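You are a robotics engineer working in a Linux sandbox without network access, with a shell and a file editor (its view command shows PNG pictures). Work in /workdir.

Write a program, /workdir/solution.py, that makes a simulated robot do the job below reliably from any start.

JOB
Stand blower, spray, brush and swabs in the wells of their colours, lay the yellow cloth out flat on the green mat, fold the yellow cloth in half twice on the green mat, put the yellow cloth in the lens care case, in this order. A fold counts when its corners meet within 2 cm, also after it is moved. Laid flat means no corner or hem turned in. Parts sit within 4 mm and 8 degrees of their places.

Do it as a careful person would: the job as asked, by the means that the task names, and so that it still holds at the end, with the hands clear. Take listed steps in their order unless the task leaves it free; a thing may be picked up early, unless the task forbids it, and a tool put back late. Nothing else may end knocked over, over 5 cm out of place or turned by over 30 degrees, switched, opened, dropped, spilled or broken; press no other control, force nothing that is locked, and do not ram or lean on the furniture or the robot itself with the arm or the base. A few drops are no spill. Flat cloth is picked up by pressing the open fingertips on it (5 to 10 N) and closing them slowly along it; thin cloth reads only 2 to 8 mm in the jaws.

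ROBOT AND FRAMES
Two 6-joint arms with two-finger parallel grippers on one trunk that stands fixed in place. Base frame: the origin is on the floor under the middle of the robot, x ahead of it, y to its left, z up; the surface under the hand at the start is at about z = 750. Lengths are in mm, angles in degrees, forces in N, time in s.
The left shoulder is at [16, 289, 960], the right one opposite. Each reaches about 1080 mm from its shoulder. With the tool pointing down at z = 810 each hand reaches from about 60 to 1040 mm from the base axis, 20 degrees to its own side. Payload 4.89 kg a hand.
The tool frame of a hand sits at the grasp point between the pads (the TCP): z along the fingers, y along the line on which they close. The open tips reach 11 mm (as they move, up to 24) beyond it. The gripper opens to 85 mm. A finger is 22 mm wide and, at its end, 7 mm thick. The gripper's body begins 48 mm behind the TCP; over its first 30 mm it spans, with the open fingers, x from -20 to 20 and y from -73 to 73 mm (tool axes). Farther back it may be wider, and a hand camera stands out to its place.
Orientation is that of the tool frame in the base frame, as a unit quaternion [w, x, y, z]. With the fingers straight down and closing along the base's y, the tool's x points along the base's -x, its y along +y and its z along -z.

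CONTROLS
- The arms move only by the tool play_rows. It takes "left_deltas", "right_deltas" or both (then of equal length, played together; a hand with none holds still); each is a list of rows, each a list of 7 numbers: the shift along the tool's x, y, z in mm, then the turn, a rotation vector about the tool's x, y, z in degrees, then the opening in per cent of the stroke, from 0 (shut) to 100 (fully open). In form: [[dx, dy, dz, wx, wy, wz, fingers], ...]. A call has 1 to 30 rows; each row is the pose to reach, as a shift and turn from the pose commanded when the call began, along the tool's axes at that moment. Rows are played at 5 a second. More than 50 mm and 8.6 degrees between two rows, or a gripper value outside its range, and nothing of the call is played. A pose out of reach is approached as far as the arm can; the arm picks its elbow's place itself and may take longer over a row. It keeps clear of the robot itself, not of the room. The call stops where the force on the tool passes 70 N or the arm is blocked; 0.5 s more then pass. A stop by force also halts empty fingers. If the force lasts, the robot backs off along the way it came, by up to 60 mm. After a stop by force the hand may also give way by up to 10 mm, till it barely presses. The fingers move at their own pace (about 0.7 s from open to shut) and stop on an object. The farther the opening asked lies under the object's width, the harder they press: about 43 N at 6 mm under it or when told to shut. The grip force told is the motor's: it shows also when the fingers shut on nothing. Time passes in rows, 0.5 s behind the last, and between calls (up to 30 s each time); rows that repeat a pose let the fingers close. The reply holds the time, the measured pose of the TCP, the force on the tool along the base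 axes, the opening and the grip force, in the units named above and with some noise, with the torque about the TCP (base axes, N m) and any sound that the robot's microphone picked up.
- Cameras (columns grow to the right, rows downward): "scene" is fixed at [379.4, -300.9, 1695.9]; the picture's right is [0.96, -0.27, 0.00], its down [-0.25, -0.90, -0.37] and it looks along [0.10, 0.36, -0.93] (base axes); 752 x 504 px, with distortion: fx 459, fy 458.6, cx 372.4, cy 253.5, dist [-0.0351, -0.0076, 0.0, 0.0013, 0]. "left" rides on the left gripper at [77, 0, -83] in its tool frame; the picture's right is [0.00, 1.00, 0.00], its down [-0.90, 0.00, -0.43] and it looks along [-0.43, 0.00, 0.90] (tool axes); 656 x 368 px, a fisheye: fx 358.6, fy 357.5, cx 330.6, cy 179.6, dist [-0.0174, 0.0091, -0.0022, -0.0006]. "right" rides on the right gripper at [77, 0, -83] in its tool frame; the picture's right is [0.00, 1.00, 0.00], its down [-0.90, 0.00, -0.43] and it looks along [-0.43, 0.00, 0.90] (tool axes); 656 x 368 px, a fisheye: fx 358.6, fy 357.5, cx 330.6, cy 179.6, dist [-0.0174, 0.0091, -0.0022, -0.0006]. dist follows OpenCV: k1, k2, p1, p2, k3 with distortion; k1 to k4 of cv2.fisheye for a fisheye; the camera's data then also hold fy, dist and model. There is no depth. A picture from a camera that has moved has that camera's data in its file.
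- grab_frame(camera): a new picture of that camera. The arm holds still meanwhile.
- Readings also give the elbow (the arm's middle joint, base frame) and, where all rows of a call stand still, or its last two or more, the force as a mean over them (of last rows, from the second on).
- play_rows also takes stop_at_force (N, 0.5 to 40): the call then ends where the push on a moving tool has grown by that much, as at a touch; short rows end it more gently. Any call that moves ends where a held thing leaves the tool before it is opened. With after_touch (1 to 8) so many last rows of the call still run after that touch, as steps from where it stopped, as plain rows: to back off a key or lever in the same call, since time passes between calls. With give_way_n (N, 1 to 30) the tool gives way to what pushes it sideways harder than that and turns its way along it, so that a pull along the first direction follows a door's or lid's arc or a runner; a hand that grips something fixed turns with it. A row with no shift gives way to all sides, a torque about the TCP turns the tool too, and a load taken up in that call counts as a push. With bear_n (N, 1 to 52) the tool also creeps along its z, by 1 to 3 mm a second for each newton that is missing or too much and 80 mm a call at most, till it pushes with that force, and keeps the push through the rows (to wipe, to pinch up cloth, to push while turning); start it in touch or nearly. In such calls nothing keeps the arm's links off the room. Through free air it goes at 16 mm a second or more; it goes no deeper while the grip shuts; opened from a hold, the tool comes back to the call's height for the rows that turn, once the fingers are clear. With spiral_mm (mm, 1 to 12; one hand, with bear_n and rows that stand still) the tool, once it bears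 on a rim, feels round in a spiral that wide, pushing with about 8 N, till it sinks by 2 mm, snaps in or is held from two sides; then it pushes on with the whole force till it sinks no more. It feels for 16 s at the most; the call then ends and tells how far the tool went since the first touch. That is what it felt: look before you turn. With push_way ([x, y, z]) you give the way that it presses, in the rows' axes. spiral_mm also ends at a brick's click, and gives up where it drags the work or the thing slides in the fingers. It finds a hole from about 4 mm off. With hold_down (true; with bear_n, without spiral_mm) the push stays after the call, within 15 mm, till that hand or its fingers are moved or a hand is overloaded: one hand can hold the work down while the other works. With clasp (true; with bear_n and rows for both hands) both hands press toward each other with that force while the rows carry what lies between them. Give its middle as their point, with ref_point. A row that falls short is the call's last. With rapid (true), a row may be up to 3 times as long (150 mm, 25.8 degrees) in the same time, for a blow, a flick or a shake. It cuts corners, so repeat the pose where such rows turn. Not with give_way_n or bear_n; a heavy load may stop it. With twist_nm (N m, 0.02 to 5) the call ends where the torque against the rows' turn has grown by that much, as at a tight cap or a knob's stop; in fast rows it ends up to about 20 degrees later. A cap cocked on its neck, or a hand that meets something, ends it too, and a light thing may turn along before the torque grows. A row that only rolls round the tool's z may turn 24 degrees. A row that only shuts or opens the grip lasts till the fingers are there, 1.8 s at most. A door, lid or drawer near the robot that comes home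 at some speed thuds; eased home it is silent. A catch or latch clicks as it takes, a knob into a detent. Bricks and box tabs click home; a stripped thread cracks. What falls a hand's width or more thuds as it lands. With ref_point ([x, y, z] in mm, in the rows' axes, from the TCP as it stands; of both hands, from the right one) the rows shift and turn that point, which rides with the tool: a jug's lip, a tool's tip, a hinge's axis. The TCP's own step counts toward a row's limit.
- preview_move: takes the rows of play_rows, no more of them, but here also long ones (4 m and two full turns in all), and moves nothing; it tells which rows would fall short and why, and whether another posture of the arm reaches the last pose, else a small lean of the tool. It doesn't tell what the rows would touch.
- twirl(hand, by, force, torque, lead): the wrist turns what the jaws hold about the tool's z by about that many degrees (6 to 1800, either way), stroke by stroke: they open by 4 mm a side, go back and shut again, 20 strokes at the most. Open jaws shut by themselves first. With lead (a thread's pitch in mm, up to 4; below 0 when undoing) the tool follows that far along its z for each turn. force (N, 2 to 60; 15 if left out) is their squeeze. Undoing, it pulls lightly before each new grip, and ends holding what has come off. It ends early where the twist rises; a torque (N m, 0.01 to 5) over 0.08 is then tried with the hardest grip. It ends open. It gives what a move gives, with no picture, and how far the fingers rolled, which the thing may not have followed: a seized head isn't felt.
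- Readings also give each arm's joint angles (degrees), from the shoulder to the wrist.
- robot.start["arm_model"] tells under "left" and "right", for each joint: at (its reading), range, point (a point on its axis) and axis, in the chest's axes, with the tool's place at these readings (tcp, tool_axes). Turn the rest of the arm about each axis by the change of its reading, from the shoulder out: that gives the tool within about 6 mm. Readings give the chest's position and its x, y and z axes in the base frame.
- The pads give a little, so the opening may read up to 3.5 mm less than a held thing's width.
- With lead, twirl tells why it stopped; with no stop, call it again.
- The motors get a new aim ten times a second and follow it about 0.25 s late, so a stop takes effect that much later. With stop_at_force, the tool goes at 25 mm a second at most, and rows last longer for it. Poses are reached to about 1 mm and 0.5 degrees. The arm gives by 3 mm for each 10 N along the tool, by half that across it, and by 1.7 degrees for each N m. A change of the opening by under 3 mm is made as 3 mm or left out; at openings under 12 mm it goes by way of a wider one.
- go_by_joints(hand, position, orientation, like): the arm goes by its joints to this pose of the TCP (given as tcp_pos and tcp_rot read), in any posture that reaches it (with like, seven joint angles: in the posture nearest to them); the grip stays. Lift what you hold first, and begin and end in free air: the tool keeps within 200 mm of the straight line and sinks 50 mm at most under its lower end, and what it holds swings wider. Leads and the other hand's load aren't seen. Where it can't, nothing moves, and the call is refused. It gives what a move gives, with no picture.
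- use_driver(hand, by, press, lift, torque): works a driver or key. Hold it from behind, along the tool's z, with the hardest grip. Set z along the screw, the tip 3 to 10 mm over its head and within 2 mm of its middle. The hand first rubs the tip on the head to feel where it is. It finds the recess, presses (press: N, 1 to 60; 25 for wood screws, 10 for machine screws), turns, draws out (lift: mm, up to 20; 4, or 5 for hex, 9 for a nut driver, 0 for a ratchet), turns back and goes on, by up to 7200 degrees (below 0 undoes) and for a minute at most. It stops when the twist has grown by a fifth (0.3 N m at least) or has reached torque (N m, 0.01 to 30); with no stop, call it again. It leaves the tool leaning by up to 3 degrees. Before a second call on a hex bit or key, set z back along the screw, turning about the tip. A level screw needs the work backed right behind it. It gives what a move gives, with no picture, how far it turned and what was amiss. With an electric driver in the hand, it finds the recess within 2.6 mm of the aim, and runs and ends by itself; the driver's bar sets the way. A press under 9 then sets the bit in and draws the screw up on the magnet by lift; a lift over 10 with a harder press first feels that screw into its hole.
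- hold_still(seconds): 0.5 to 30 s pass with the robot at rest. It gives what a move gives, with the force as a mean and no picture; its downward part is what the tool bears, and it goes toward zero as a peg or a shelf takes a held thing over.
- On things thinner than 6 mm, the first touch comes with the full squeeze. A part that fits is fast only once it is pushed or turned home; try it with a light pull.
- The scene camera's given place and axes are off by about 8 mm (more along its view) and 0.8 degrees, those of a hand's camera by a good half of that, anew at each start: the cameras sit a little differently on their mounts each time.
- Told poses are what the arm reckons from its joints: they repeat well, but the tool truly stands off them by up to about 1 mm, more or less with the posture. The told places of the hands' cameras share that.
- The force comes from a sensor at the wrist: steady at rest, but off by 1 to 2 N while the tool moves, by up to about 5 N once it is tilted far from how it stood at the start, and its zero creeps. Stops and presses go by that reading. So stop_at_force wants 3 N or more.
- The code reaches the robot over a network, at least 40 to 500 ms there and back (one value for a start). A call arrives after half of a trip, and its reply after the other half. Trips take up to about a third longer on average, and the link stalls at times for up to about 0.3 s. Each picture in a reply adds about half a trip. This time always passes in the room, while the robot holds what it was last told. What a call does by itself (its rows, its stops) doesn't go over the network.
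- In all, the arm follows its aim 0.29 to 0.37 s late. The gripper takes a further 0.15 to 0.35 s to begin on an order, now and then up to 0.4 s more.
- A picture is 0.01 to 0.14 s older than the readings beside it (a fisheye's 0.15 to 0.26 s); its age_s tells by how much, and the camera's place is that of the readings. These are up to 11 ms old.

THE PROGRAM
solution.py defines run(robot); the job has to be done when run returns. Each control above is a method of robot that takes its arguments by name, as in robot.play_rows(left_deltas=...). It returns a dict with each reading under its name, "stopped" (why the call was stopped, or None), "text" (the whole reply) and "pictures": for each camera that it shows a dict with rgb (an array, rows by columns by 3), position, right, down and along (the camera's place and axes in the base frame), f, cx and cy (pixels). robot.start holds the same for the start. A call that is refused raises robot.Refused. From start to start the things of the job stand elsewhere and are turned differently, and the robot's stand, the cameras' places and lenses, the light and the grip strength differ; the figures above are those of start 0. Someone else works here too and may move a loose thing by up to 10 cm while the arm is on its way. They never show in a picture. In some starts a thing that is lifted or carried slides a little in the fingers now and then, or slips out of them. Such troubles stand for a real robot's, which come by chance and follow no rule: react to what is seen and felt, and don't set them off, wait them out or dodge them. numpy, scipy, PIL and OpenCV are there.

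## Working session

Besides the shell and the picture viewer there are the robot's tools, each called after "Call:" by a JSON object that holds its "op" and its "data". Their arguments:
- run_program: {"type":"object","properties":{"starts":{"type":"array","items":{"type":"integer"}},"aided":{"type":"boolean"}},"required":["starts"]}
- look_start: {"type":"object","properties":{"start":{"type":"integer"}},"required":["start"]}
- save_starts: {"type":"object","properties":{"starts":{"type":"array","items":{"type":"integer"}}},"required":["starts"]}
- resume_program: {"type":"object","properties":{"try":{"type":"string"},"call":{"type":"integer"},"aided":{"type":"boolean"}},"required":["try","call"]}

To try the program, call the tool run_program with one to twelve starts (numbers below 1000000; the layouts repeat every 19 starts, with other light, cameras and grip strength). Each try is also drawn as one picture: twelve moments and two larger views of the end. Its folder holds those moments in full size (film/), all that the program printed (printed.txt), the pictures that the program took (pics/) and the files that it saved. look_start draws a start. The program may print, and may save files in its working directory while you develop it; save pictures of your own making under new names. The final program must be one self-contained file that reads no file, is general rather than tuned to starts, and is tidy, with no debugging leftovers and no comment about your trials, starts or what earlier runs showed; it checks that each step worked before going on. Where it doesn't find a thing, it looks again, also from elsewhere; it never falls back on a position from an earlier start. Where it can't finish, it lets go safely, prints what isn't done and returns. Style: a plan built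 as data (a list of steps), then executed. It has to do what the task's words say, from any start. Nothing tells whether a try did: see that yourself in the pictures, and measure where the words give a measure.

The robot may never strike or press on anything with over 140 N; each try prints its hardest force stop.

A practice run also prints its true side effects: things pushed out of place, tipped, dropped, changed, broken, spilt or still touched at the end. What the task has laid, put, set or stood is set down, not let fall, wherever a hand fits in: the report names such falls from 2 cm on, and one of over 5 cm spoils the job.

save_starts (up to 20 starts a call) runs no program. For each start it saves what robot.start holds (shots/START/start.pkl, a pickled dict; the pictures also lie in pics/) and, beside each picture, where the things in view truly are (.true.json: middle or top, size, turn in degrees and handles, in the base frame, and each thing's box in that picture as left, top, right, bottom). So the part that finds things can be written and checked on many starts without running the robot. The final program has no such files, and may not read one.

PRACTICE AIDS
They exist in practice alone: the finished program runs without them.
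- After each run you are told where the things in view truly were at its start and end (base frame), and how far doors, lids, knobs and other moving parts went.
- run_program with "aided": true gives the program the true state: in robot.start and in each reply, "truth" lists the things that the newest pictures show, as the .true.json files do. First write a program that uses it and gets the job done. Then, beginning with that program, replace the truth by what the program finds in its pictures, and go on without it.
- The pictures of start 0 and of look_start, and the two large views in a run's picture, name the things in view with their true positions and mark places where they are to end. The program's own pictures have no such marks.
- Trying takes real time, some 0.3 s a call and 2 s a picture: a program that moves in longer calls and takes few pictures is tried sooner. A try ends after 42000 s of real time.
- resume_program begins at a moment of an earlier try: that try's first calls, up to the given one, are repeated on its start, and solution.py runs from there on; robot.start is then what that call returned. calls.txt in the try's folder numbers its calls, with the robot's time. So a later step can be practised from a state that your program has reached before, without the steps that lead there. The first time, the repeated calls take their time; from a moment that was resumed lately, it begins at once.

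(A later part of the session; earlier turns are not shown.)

View /tmp/m.jpg

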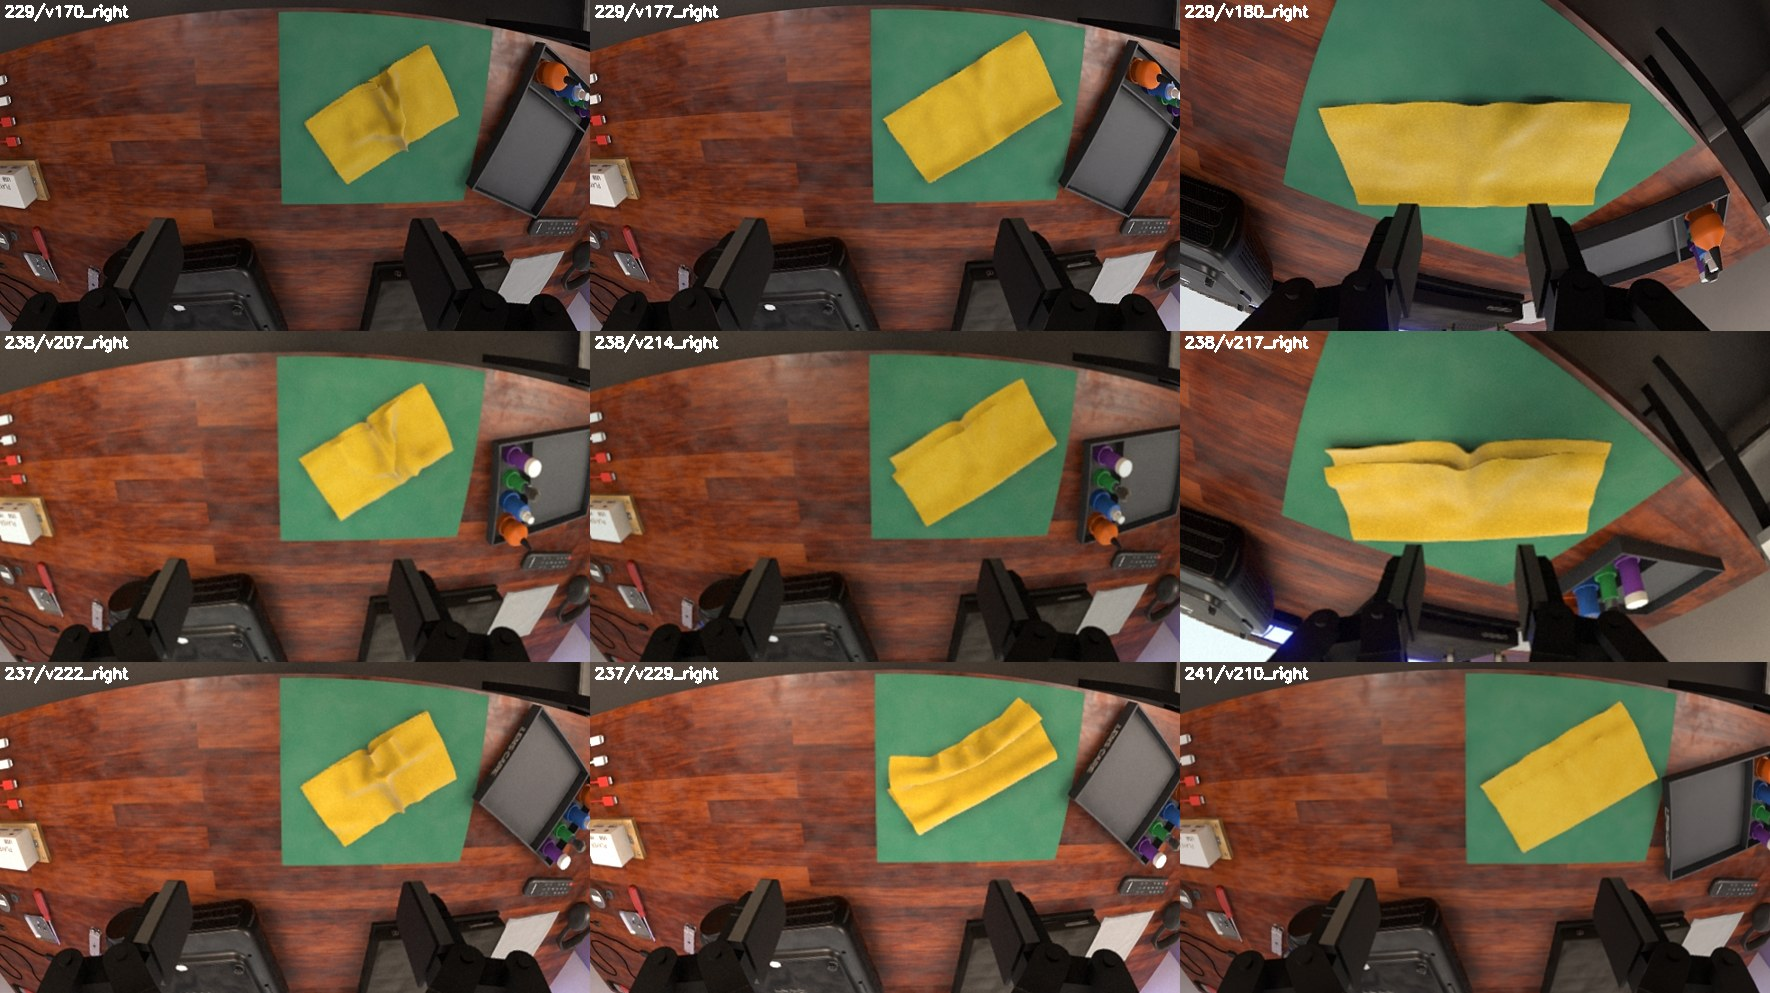

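```bash
cd /workdir/dev; wc -l src/*.py; cat src/50_cloth.py
```

```text
   219 src/10_camera.py
   541 src/20_vision.py
   184 src/30_motion.py
   631 src/40_items.py
   672 src/50_cloth.py
    57 src/90_main.py
  2304 total


# ---------------------------------------------------------------- handling cloth

TABLE_EDGE = MAT_SIZE[0] / 2 + 6     # from the middle of the mat
HOME_Y = -14.0
FLAT_ROUNDS = 22
HEM_INSETS = (3.5, 5.5, 1.5, 3.5)
TWO_LAYERS = 3.0     # what the jaws read at least when they pinch two layers
# The way of the fingertips, ahead and up in shares of the hanging length, on which cloth lies down without a kink.
TRAIL = np.array([(0, 1), (0.3, 0.87), (0.5, 0.74), (0.77, 0.5), (0.95, 0.26), (1.03, 0.1)])


class Spoiled(Exception):
    """The cloth is out of shape and has to be laid out anew."""


def cloth_home(bench):
    return bench.on_mat(0, HOME_Y)


def search_cloth(bench):
    """Roughly where the cloth is, from views of the whole work place."""
    plans = [Plan(view, bench.mat.middle, 650, TABLE_Z + 10, 5.0) for view in bench.overview()]
    patch = largest_patch(np.any([is_colour(p.rgb, 'yellow') & p.seen for p in plans], axis=0))
    if patch.sum() < 120:
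        raise Trouble('the yellow cloth is not in sight')
    return plans[0].xy[patch].mean(axis=0)


def see_cloth(bench, near):
    """The cloth from above: with both hands' cameras where both arms reach, else with the nearer one."""
    rig = bench.rig
    for attempt, height in enumerate((1200, 1320, 1250, 1350)):
        near = search_cloth(bench) if attempt == 2 else near
        poses = {hand: camera_over(near + [0, OUTWARD[hand] * 130], height, 0.0, 0.3 * (height - TABLE_Z)) for hand in HANDS}
        if all(rig.reaches(hand, pose) for hand, pose in poses.items()) and norm(near - bench.mat.middle) < 170:
            rig.move({hand: rig.over(hand, pose, CLEAR_Z) for hand, pose in poses.items()}, hold=2)
            views = [rig.view(hand) for hand in HANDS]
        else:
            hand = HANDS[int(near[1] < 0)]
            bench.park(other(hand))
            views = [bench.look_at(hand, near, height)]
        level = CASE_FLOOR_Z if in_case(bench, near) else MAT_Z
        cloth = find_cloth(views, near, level)
        if cloth:
            bench.cloth = cloth
            note_cloth(cloth)
            return cloth
        part = find_cloth(views[:1], near, level, whole=False)
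        near = part.middle if part else near
    raise Trouble('the yellow cloth cannot be seen as a whole')


def tip_of(pose):
    return pose.pos + tip_reach(pose.gap) * rotation(pose).apply([0, 0, 1])


def with_tips_at(pose, place):
    return pose._replace(pos=pose.pos + place - tip_of(pose))


def tip_drop(pose):
    """How far the lowest corner of the fingertips is under their middle."""
    return np.abs(rotation(pose).as_matrix()[2, :2]) @ [11, pose.gap / 2 + 7]


def standing(pose, xy, level):
    """A pose shifted so that its fingertips are over a place, with their lowest corner at a level."""
    return pose._replace(pos=at(xy, level + tip_drop(pose)) - rotation(pose).apply([0, 0, tip_reach(pose.gap)]))


def touch_down(rig, grips, force, level=MAT_Z):
    """Presses open fingertips on the cloth, at the grips' places."""
    touches = {hand: standing(grip, grip.pos, level) for hand, grip in grips.items()}
    height = min(CLEAR_Z, *(rig.aim[hand].pos[2] for hand in grips))
    rig.move({hand: [*rig.over(hand, backed(pose, 45), height), backed(pose, 25), backed(pose, 7)]
              for hand, pose in touches.items()}, hold=1)
    rig.move({hand: [rig.aim[hand]] for hand in grips}, hold=5, bear_n=force)


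def shut_on_cloth(rig, hands, force):
    """Shuts the pressing fingers slowly and lifts them a little; True if each hand has cloth."""
    try:
        rig.move({hand: [rig.changed(hand, 0.02 * share, gap=rig.aim[hand].gap * (1 - share)) for share in (0.25, 0.5, 0.75, 1)]
                  for hand in hands}, hold=1, bear_n=force)
        pressed = [rig.width(hand) for hand in hands]
        rig.move({hand: [rig.changed(hand, 14)] for hand in hands}, hold=2)
    except Slipped:
        return False
    note('PINCH', pressed, [rig.width(hand) for hand in hands])
    return all(rig.pinches(hand) for hand in hands)


def pinch(rig, grips, level=MAT_Z):
    touch_down(rig, grips, 7, level)
    if shut_on_cloth(rig, grips, 7):
        return True
    release(rig, grips, 40, level)
    return False


def release(rig, hands, gap, level=MAT_Z, height=3):
    """Lets cloth go with the fingertips at a small height over it, and draws back."""
    rig.move({hand: [standing(rig.aim[hand], tip_of(rig.aim[hand]), level + height)] for hand in hands}, step=15)
    rig.move({hand: [rig.changed(hand, gap=gap)] for hand in hands}, hold=2)
    rig.move({hand: [backed(rig.aim[hand], 25), backed(rig.aim[hand], 70)] for hand in hands}, step=25)


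def give_up_hold(bench):
    """After a slip or a stop: lays on the mat what a hand still holds, and clears the hands."""
    rig = bench.rig
    for hand in HANDS:
        rig.sync(hand)
    holders = [hand for hand in HANDS if rig.pinches(hand)][:1]
    with contextlib.suppress(Slipped, Blocked):
        for hand in holders:
            free = other(hand)
            rig.go(free, rig.changed(free, gap=30.0), hold=2)
            rig.go(free, rig.changed(free, pos=rig.aim[free].pos + [0, OUTWARD[free] * 60, 30]), step=20)
            bench.park(free)
            over_mat = rig.changed(hand, pos=at(bench.on_mat(-60, 0), 1030), lean=(0.0, 0.0))
            rig.go(hand, *rig.over(hand, over_mat, 1030), over_mat._replace(pos=at(bench.on_mat(70, 0), 800)), step=30)
            release(rig, [hand], 40)
            return
    clear_hands(bench)


def together(*stations):
    """Paths for each hand from a row of poses for all of them."""
    return {hand: [station[hand] for station in stations] for hand in stations[0]}


# ---------------------------------------------------------------- laying the cloth flat

def free_grip(bench, xy, gap, *later):
    """A hand and a pose to pinch at a place, from which it also reaches some later places."""
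    rig = bench.rig
    options = [(hand, Pose(at(xy, CLEAR_Z), yaw, gap)) for hand in HANDS for yaw in (0.0, 45.0, -45.0, 90.0, -90.0)]
    options = [(hand, pose) for hand, pose in options
               if all(rig.reaches(hand, pose._replace(pos=at(p, CLEAR_Z))) for p in (xy, *later))]
    if not options:
        raise Trouble('the yellow cloth is out of reach')
    return max(options, key=lambda o: min(hand_clearance(bench, xy, o[1].yaw), 30) - 0.01 * abs(o[1].yaw)
               + 0.001 * OUTWARD[o[0]] * xy[1])


def inside_point(cloth, way, depth=22):
    """The place well inside the outline that lies farthest along a direction."""
    contour = cloth.outline.astype(np.float32)
    places = cloth.middle + grid((180, 4), (180, 4))
    depths = np.array([cv2.pointPolygonTest(contour, place, True) for place in places.tolist()])
    places = places[depths >= min(depth, depths.max())]
    return places[(places @ way).argmax()]


def tow(bench, cloth):
    """Draws the cloth by its leading end on to the middle of the mat."""
    rig = bench.rig
    shift = cloth_home(bench) - cloth.outline.mean(axis=0)
    xy = inside_point(cloth, shift)
    hand, grip = free_grip(bench, xy, 44.0, xy + shift)
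    bench.park(other(hand))
    if not pinch(rig, {hand: grip}):
        return cloth.middle
    rig.go(hand, rig.changed(hand, pos=at(xy + shift * 0.1, 800)), rig.changed(hand, pos=at(xy + shift, 795)), step=20)
    release(rig, [hand], 50)
    return cloth_home(bench)


def hang_out(bench, cloth, choice):
    """Lifts the cloth by one place so that it falls open, and trails it on to the mat."""
    rig = bench.rig
    tray = on_case(bench.case, TRAY_MIDDLE)
    places = [corner.tip + unit(corner.inward) * 22 for corner in sorted(cloth.corners, key=trueness, reverse=True)]
    places = [xy for xy in places if abs(box_distance(xy, tray, TRAY_SIZE, bench.case.angle)) > 28]
    xy = places[choice % len(places)] if places else inside_point(cloth, tray - cloth.middle, 45)
    start, end = bench.on_mat(-20, -170), bench.on_mat(-20, 110)
    hand, grip = free_grip(bench, xy, 36.0, start, end)
    bench.park(other(hand))
    if not pinch(rig, {hand: grip}, CASE_FLOOR_Z if in_case(bench, xy) else MAT_Z):
        return cloth.middle
    bench.own_corners = []
    top = max((z for z in (1180, 1230) if all(rig.reaches(hand, grip._replace(pos=at(p, z))) for p in (xy, start))), default=1130)
    stations = [(xy, top), (start, top), (start, 1080), (end, 800)]
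    rig.go(hand, *[rig.changed(hand, pos=at(*station)) for station in stations], step=25)
    release(rig, [hand], 42)
    return cloth_home(bench)


def trueness(corner):
    """How likely a pointed place is one of the cloth's own corners, not the end of a fold."""
    return np.exp(-((corner.angle - 85) / 45) ** 2) / (1 + max(corner.rise - 0.5, 0) / 3)


def hem_grips(bench, first, second, lay):
    """Grips on the two ends of a hem that will lead along the heading `lay`, and the turn that this takes."""
    outward = heading(second.tip - first.tip) - 90
    turn = wrap(lay - outward)
    ends = dict(zip(HANDS, (second, first) if unit(lay)[0] > 0 else (first, second)))
    grips = {}
    for hand, corner in ends.items():
        square = outward + (135 if corner is first else -135)
        skew = np.clip(wrap(corner.inward - square), -22, 22)
        depth = 21 if corner.angle > 65 else 30
        grips[hand] = Pose(at(corner.tip + unit(corner.inward) * depth, CLEAR_Z),
                           bench.mat.angle - 90 * OUTWARD[hand] - turn + skew, 34.0)
    apart = norm(grips['left'].pos - grips['right'].pos)
    fits = abs(turn) < 115 and apart > 115 and all(bench.rig.reaches(hand, grip) for hand, grip in grips.items())
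    return (grips, turn) if fits else None


def waviness(line):
    """How much a line turns in all, either way."""
    steps = np.diff(line[5:-5:6], axis=0)
    return np.abs(wrap(np.diff([heading(step) for step in steps]))).sum()


def best_hem(bench, cloth, tried):
    """The grips, turn and laying direction for the two corners that most likely end one hem."""
    options = []
    for first, second in itertools.permutations(cloth.corners, 2):
        chord = second.tip - first.tip
        if norm(chord) > CLOTH_SIDE + 14:
            continue
        edge = cloth.outline.take(first.index + np.arange((second.index - first.index) % len(cloth.outline)), axis=0, mode='wrap')
        skews = [wrap(first.inward - heading(chord) - 45), wrap(second.inward - heading(chord) - 135)]
        merit = (trueness(first) + trueness(second) + 0.25 * ramp(norm(chord), 150, 240) + 0.15 * ramp(norm(chord), 228, 240)
                 - np.abs(skews).sum() / 340 - min(waviness(edge), 400) / 300
                 - sum(norm(first.tip - a) + norm(second.tip - b) < 70 for a, b in tried))
        for way, cost in ((0, 0.0), (180, 0.1)):
            lay = bench.mat.angle + way
            if found := hem_grips(bench, first, second, lay):
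                options.append((merit - cost - abs(found[1]) / 1500, *found, lay, (first.tip, second.tip)))
    note('hems', [(round(float(o[0]), 2), int(o[2]), int(o[3]), np.int32(o[4]).tolist()) for o in sorted(options, key=lambda o: -o[0])[:4]])
    return max(options, key=lambda option: option[0], default=None)


def spread(bench, grips, turn, lay):
    """Lifts the pinched hem, draws it taut and trails the cloth out over the mat, a little too far."""
    rig = bench.rig
    home, way, bench.own_corners = cloth_home(bench), unit(lay), []
    begin = {hand: rig.aim[hand] for hand in HANDS}
    middle, span = (begin['left'].pos + begin['right'].pos)[:2] / 2, norm(begin['left'].pos - begin['right'].pos)
    across = bench.mat.angle + 90

    def holding(xy, z, apart, share=1.0):
        side = unit(across - turn * (1 - share)) * apart / 2
        return {hand: Pose(at(xy + OUTWARD[hand] * side, z),
                           share * (across - 90 - 90 * OUTWARD[hand]) + (1 - share) * begin[hand].yaw, 0.0) for hand in HANDS}

    hanging, slack = home - way * 60, np.clip(span - 8, 150, 195)
    rig.move(together(*[holding(middle + (hanging - middle) * k, 830 + 240 * k, span + (slack - span) * k, k)
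                        for k in np.linspace(0, 1, 7)]), step=35, hold=1)
    rig.move(together(holding(hanging, 1070, 330)), step=4, stop_at_force=3)
    span = norm(rig.pos('left') - rig.pos('right')) - 3
    note('TAUT', span, rig.width('left'), rig.width('right'), 'lay', lay)
    if not all(rig.pinches(hand) for hand in HANDS):
        raise Slipped('the yellow cloth')
    end = home + way * 118
    if way[0] > 0:
        back = home - way * (TABLE_EDGE + 19)
        stations = [(hanging, 1070), (back, 1060), (back, 830), (back + way * 40, 800), (end - way * 30, 797)]
    else:
        back = home - way * 125
        while not all(rig.reaches(hand, pose) for hand, pose in holding(back, 1030, span).items()):
            back = back + way * 10
        stations = [(back, 1030), *[(back + way * ahead, MAT_Z + 24 + rise) for ahead, rise in TRAIL[:-1] * 212]]
    rig.move(together(*[holding(xy, z, span) for xy, z in stations], holding(end, 788, span)), step=25)
    release(rig, HANDS, 44, height=10)
    bench.ridge = int(np.sign(way[0]))


def smooth(bench, cloth):
    """Draws the cloth to the middle of the mat, away from the hem that was held, so that the ridge there is pulled flat."""
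    rig, lead = bench.rig, -bench.ridge
    grips, ends = {}, {}
    for hand in HANDS:
        corner = corner_of(cloth, lead, OUTWARD[hand])
        shift = bench.on_mat(lead * 132, OUTWARD[hand] * CLOTH_SIDE / 2 + HOME_Y) - corner
        shift[0] = lead * np.clip(lead * shift[0], 14, 28)
        shift[1] = np.clip(shift[1], -abs(shift[0]) / 2, abs(shift[0]) / 2)
        place = corner - turned([lead * 14, OUTWARD[hand] * 32], cloth.angle)
        grips[hand], ends[hand] = Pose(at(place, CLEAR_Z), cloth.angle, 36.0), place + shift
        note('DRAW', hand, corner, shift)
    touch_down(rig, grips, 7)
    rig.move({hand: [rig.changed(hand, pos=at(ends[hand], rig.aim[hand].pos[2]))] for hand in HANDS}, step=2.5, hold=1, bear_n=7)
    rig.move({hand: [rig.changed(hand, 45)] for hand in HANDS}, step=20)


def is_spread(cloth):
    tips = np.array([c.tip for c in cloth.corners if abs(c.angle - 90) < 28]).reshape(-1, 2)
    return len(tips) >= 3 and cloth.size.min() > 205 and cloth.size.max() < 270 and cloth.area > 0.8 * CLOTH_SIDE ** 2


def is_open(cloth):
    return is_spread(cloth) and cloth.area > 0.92 * CLOTH_SIDE ** 2


def is_square(cloth, tip):
    corner = corner_near(cloth, tip, 22)
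    return corner is not None and abs(corner.angle - 90) < 17


def can_smooth(bench, cloth):
    """Whether the cloth lies square and open, with a sound hem and room to draw it on the side away from its ridge."""
    lead = -bench.ridge
    return (is_open(cloth) and abs(cloth.angle - bench.mat.angle) < 25
            and all(is_square(cloth, box_corner(cloth, lead, side)) for side in (-1, 1))
< truncated lines 318-383 >
...4 + allowance).all()
            and cloth.area > (0.88 - allowance / 500) * cloth.size.prod())


def is_packet(cloth, allowance):
    """Corners that miss each other make the twice folded cloth longer or wider than half its side, or less square."""
    return (cloth.size.max() < CLOTH_SIDE / 2 + 12.5 + allowance and cloth.size.min() > CLOTH_SIDE / 2 - 4 - allowance
            and cloth.area > (0.925 - allowance / 200) * cloth.size.prod())


def still_there(bench, grips):
    """Goes over some grips and looks whether the cloth's outline is where it was last seen; gives the last view if so."""
    rig, cloth = bench.rig, bench.cloth
    rig.move({hand: rig.over(hand, backed(standing(grip, grip.pos, MAT_Z), 130), CLEAR_Z) for hand, grip in grips.items()}, hold=2)
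    for hand, grip in grips.items():
        plan = Plan(rig.view(hand), grip.pos, 110, MAT_Z + 2, 2.0)
        inside = np.zeros(plan.seen.shape, np.uint8)
        cv2.fillPoly(inside, [np.int32((cloth.outline - plan.origin)[:, ::-1] / plan.step)], 1)
        differs = np.where(inside, is_colour(plan.rgb, 'green'), is_colour(plan.rgb, 'yellow')) & plan.seen
        differs = ndimage.binary_opening(differs, np.ones((7, 7)))
        note('differs', differs.sum() * 4)
        if differs.sum() * plan.step ** 2 > 600:
            return None
    return plan.view


def facing(left, right, gap, lean):
    """Grips on the two ends of a line, closing across it, with the cameras outward and the fingers leaning inward."""
    side = heading(left - right)
    return {hand: Pose(at(xy, CLEAR_Z), side - 90 - 90 * OUTWARD[hand], gap, -OUTWARD[hand] * unit(side) * lean)
            for hand, xy in zip(HANDS, (left, right))}


def drape(bench, slant, middle, low, roll):
    """Lifts what both hands pinch till it hangs in half, lowers it past the table's edge and draws it on to the mat."""
    rig = bench.rig
    begin = {hand: rig.aim[hand] for hand in HANDS}
    left, right = (tip_of(begin[hand])[:2] for hand in HANDS)
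    turn, square = heading(left - right) - 90, bench.mat.angle

    def holding(xy, rise, angle, roll=0.0):
        swing = Rot.from_rotvec(at(unit(angle + 90), 0) * roll, degrees=True) * Rot.from_euler('z', angle - turn, degrees=True)
        half = unit(angle + 90) * norm(left - right) / 2
        return {hand: with_tips_at(pose_at(pose.pos, swing * rotation(pose), pose), at(xy + OUTWARD[hand] * half, MAT_Z + rise))
                for hand, pose in begin.items()}

    end = middle + unit(square + slant) * 44
    run = (end - bench.on_mat(25 - TABLE_EDGE, 0)) @ unit(square) / unit(slant / 2)[0]
    bend = end - unit(square + slant / 2) * run
    out = bend - unit(square) * 65
    rig.move(together(holding((left + right) / 2, 135, turn), holding(out, 135, square)), step=22, hold=2)
    note('GAPS hanging', gaps(ct('hanging')), [rig.width(h) for h in HANDS])
    if not all(rig.pinches(hand) for hand in HANDS):
        raise Slipped('the yellow cloth')
    arc = [holding(bend + unit(square + slant * share / 2) * run * share, low, square + slant * share, roll * share)
           for share in np.linspace(0, 1, 5)]
    rig.move(together(holding(out, low, square), *arc), step=13, hold=1)
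    spy(rig, 'right'); note('GAPS held', gaps(ct('held')), [rig.width(h) for h in HANDS])
    release(rig, HANDS, 16, height=low * 0.65)
    return see_cloth(bench, middle)


def fold_once(bench):
    """Drapes the cloth from the middles of its side hems and lays it slanted, so that both arms reach across it."""
    for gap in (40.0, 46.0, 52.0, 42.0):
        cloth = bench.cloth
        if not is_flat(cloth, 14):
            raise Spoiled
        middles = []
        for hand in HANDS:
            near, far = (corner_of(cloth, x, OUTWARD[hand]) for x in (-1, 1))
            ahead = bench.ridge * (CLOTH_SIDE - norm(far - near)) / 2
            middles.append((near + far) / 2 + turned([ahead, -OUTWARD[hand] * 16], cloth.angle))
        grips = facing(*middles, gap, 0)
        note('MIDDLES', middles)
        if still_there(bench, grips) and pinch(bench.rig, grips):
            break
        see_cloth(bench, cloth.middle)
    else:
        raise Spoiled
    middle, slant = bench.on_mat(0, -4), 35
    strip = drape(bench, slant, middle, 10, 0)
    bench.own_corners = [middle + turned([-CLOTH_SIDE / 4, y * CLOTH_SIDE / 2], bench.mat.angle + slant) for y in (-1, 1)]
    note('GAPS fold1', gaps(ct('fold1')), strip.size, strip.angle, strip.area / strip.size.prod())
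    if not is_strip(strip):
        raise Spoiled


def crease_ends(strip):
    """The places on the strip's fold and on its hem between which it is folded again."""
    left, right = corner_of(strip, -1, 1), corner_of(strip, -1, -1)
    angle = heading(left - right) - 90
    middle = (left + right) / 2 + unit(angle) * 60
    return edge_along(strip, middle, unit(angle)), edge_along(strip, middle, -unit(angle))


def hem_seen(view, near, across):
    """Where the strip's outermost hem lies between the open fingers."""
    plan = Plan(view, near, 50, MAT_Z + 1.5, 0.5)
    offsets = plan.xy[yellow_patch(plan)] - near
    aside = cross(across, offsets)
    depths = [(offsets[np.abs(aside - t) < 1] @ across).min(initial=25) for t in range(-12, 13, 4)]
    note('HEM', np.array(depths))
    return near + across * np.median(depths)


def bare_hem(rig, hem, across):
    """The right fingertips push the top layer back, then tip outward on to the lower hem; the left ones hold the strip."""
    def pressing(lean, edge, level):
        pose = rig.changed('right', lean=across * lean)
        return standing(pose, edge + across * 11 * unit(lean)[0], level)

    def press(*poses):
        rig.move({'left': [rig.aim['left']] * len(poses), 'right': poses}, step=3, hold=1, bear_n=6)

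    level = tip_of(rig.aim['right'])[2]
    press(pressing(0, hem + across * 5.5, level))
    edge = hem_seen(rig.view('right', 6), hem, across) + across * 6.5; ct('dragged')
    press(*[pressing(lean, edge, level - min(lean / 8, 1.5)) for lean in np.linspace(0, 30, 5)])


def take_crease(rig, grips, hem, across, inset):
    """Pinches the strip's fold and both its hems; False if a layer is missed."""
    touch_down(rig, {'left': grips['left'], 'right': Pose(at(hem + across * inset, CLEAR_Z), grips['right'].yaw, 40.0)}, 6); spy(rig, 'right')
    bare_hem(rig, hem, across)
    rig.move({hand: [rig.aim[hand]] for hand in HANDS}, hold=3, bear_n=7); spy(rig, 'right'); ct('pressed')
    return shut_on_cloth(rig, HANDS, 7) and rig.width('right') > TWO_LAYERS


def stretch(rig, strip):
    """Presses on both ends of the strip and draws them apart, which takes the pleats out of it."""
    along, half = unit(strip.angle + 90), strip.size[1] / 2
    touch_down(rig, facing(strip.middle + along * (half - 33), strip.middle - along * (half - 33), 64.0, 20), 7)
    stroke = at(along * (CLOTH_SIDE / 2 - half + 10), 0)
    rig.move({hand: [rig.changed(hand, pos=rig.aim[hand].pos + OUTWARD[hand] * stroke)] for hand in HANDS}, step=3, hold=1, bear_n=7)
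    rig.move({hand: [rig.changed(hand, 45)] for hand in HANDS}, step=20)


def draw_taut(rig):
    """Brings the pinched crease level and stretches it."""
    fold, hem = (tip_of(rig.aim[hand]) for hand in HANDS)
    across = unit(heading(fold - hem))

    def holding(span):
        return {hand: with_tips_at(rig.changed(hand, lean=across * lean), at(fold[:2] - across * back, MAT_Z + 70))
                for hand, lean, back in (('left', -25, 0), ('right', 25, span))}

    rig.move(together(holding(norm(fold - hem))), step=10, hold=1)
    rig.move(together(holding(norm(fold - hem) + 36)), step=2, stop_at_force=3)
    span = norm(tip_of(rig.aim['left']) - tip_of(rig.aim['right'])) - 2
    rig.move(together(holding(span)))
    note('TAUT2', norm(fold - hem), span, [rig.width(h) for h in HANDS]); spy(rig, 'right'); ct('taut')


def fold_again(bench):
    """Drapes the strip from the middles of its fold and of its hems."""
    rig = bench.rig
    for inset in HEM_INSETS:
        strip = bench.cloth
        if not is_strip(strip):
            raise Spoiled
        fold, hem = crease_ends(strip)
        across = unit(heading(fold - hem))
        grips = facing(fold - across * 15, hem + across * 16, 40.0, 25)
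        note('ENDS', fold, hem, inset)
        if still_there(bench, grips):
            taken = take_crease(rig, grips, hem, across, inset)
            spy(rig, 'right'); ct('hem pinched'); note('TAKEN', taken, [rig.width(h) for h in HANDS])
            if taken:
                break
            release(rig, HANDS, 40)
            strip = see_cloth(bench, strip.middle)
            if not is_strip(strip, 45):
                raise Spoiled
            stretch(rig, strip)
        see_cloth(bench, strip.middle)
    else:
        raise Spoiled
    draw_taut(rig)
    middle = bench.on_mat(-25, HOME_Y)
    packet = drape(bench, 0, middle, 17, 25)
    bench.own_corners = [middle - turned([CLOTH_SIDE / 4] * 2, bench.mat.angle)]
    note('GAPS fold2', gaps(ct('fold2')), packet.size, packet.area / packet.size.prod())
    if not is_packet(packet, bench.leeway):
        raise Spoiled


# ---------------------------------------------------------------- packing

# Balls round the gripper and its camera, in the tool's axes: x, y, z, radius.
HAND_BALLS = np.array([(0, 25, -10, 14), (0, -25, -10, 14), (0, 48, -58, 24), (0, -48, -58, 24),
                       (0, 0, -105, 48), (0, 0, -165, 48), (77, 0, -92, 32)], float)


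def hand_room(bench, pose):
    """The room between a hand in any pose and the things that stand about."""
    balls = pose.pos + rotation(pose).apply(HAND_BALLS[:, :3])
    return min((np.min(np.hypot(np.maximum(norm(balls[:, :2] - place) - radius, 0), np.maximum(balls[:, 2] - top, 0)) - HAND_BALLS[:, 3])
                for place, radius, top in obstacles(bench)), default=100.0)


def tray_path(bench, way, roll):
    """Poses that comb the hanging packet over a wall of the tray and trail it out inside, along a heading."""
    wall = on_case(bench.case, TRAY_MIDDLE) - unit(way) * TRAY_SIZE[0] / 2
    yaw = wrap(way + roll, bench.rig.bearing('left', wall))
    return [standing(Pose(None, yaw, 0.0), wall + unit(way) * ahead, CASE_FLOOR_Z + rise)
            for ahead, rise in ((-26, 222), (-26, 104), (0, 102), (30, 96), (55, 78), (72, 55), (90, 32), (144, 14))]


def tray_way(bench):
    """The heading and the roll of the left hand with which the packet is best laid in the tray."""
    options = []
    for way, roll in itertools.product(wrap(bench.case.angle + np.array([0, 90, 180]), 20), (-90, 90)):
        path = tray_path(bench, way, roll)
        if all(bench.rig.reaches('left', pose) for pose in path):
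            room = min(hand_room(bench, pose) for pose in path)
            options.append((min(room, 20) - 0.08 * abs(way - 20) - 0.02 * abs(path[0].yaw) - roll / 30, way, roll))
    note('ways', np.round(options).tolist())
    if not options:
        raise Trouble('the lens care case is out of reach')
    return max(options)[1:]


def fold_seen(view, near, outward):
    """The middle of the packet's thick fold, from a view along it."""
    plan = Plan(view, near, 50, MAT_Z + 9)
    offsets = plan.xy[yellow_patch(plan)] - near
    aside = cross(outward, offsets)
    return near + outward * np.median([(offsets[np.abs(aside - t) < 1] @ outward).max(initial=-20) for t in range(-14, 15, 4)])


def scoop(rig, hand, pin, outward):
    """Takes a fold with all its layers: one finger pins the cloth inside it, the other rolls it up and gets under it."""
    def rocked(gap, rock):
        pose = Pose(np.zeros(3), heading(outward) - 90, gap, outward * rock)
        return with_tips_at(pose, pin + at(outward * unit(rock)[0], unit(rock)[1]) * (max(gap, 3) / 2 + 7))

    first = rocked(32.0, -8)
    rig.go(hand, backed(first, 25), backed(first, 5), step=20, hold=1)
    rig.go(hand, rig.aim[hand], hold=5, bear_n=6); spy(rig, hand)
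    pin = pin + UP * (rig.aim[hand].pos[2] - first.pos[2])
    for stage in ([(26, -9), (20, -10), (20, -10)], [(20, 5), (17, 20), (14, 35)], [(11.9, 33), (11.9, 0)], [(0, 0)]):
        rig.go(hand, *[rocked(*station) for station in stage], hold=1, bear_n=6); spy(rig, hand)
    with contextlib.suppress(Slipped):
        rig.go(hand, rig.changed(hand, 12), hold=2)
    note('SCOOP', rig.width(hand), pin); spy(rig, hand); ct('scooped')
    return rig.pinches(hand) and rig.width(hand) > TWO_LAYERS


def pack(bench):
    """Takes the packet by the middle of its last fold and trails it into the tray."""
    rig, hand = bench.rig, 'left'
    bench.park(other(hand))
    locate_case(bench, hand)
    tray_way(bench)
    for depth in (29, 31, 27, 33):
        packet = bench.cloth
        if not is_packet(packet, bench.leeway + 10):
            raise Spoiled
        bench.park(other(hand))
        outward = unit(packet.angle)
        edge = edge_along(packet, packet.middle, outward)
        if view := still_there(bench, {hand: Pose(at(edge + unit(packet.angle + 90) * 25, CLEAR_Z), packet.angle - 90, 32.0)}):
            note('CREASE', edge, fold_seen(view, edge, outward))
            if scoop(rig, hand, at(fold_seen(view, edge, outward) - outward * depth, MAT_Z + 7), outward):
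                break
            release(rig, [hand], 30, height=6)
        see_cloth(bench, packet.middle)
    else:
        raise Spoiled
    begin, bench.busy = rig.aim[hand]._replace(lean=(0.0, 0.0)), hand
    rig.go(hand, *[standing(begin, begin.pos[:2] - outward * back, MAT_Z + rise) for back, rise in ((5, 35), (30, 90), (45, 225))],
           step=20, hold=1)
    spy(rig, hand); note('GAPS hang', gaps(ct('hang')), rig.width(hand))
    for looks in (True, False):
        way, roll = tray_way(bench)
        path = tray_path(bench, way, roll)
        rig.go(hand, path[0], step=25, hold=2)
        if looks:
            bench.case = find_case([rig.view(hand), rig.view('scene')], bench.case.middle, 130) or bench.case
    rig.go(hand, path[1], step=20, hold=1)
    rig.go(hand, *path[2:], step=12, hold=1); spy(rig, hand); note('GAPS laid', gaps(ct('laid')), rig.force(hand), rig.width(hand), way, roll)
    bench.busy = None
    release(rig, [hand], 16, CASE_FLOOR_Z, 8)
    bench.own_corners = [on_case(bench.case, TRAY_MIDDLE) + turned([-CLOTH_SIDE / 4, np.sign(roll) * CLOTH_SIDE / 4], way)]
    check_packed(bench)


def check_packed(bench):
    bench.park('right')
    tray = on_case(bench.case, TRAY_MIDDLE)
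    view = bench.look_at('left', tray, 1080)
    case = locate_case(bench, 'left', view)
    bench.cloth = packet = find_cloth([view], tray, CASE_FLOOR_Z) or see_cloth(bench, tray)
    note_cloth(packet); note('GAPS tray', gaps(ct('tray')), packet.size, packet.area / packet.size.prod())
    inside = box_distance(packet.outline, on_case(case, TRAY_MIDDLE), TRAY_SIZE, case.angle).max() < 0
    if not (inside and is_packet(packet, bench.leeway + 3)):
        raise Spoiled
```

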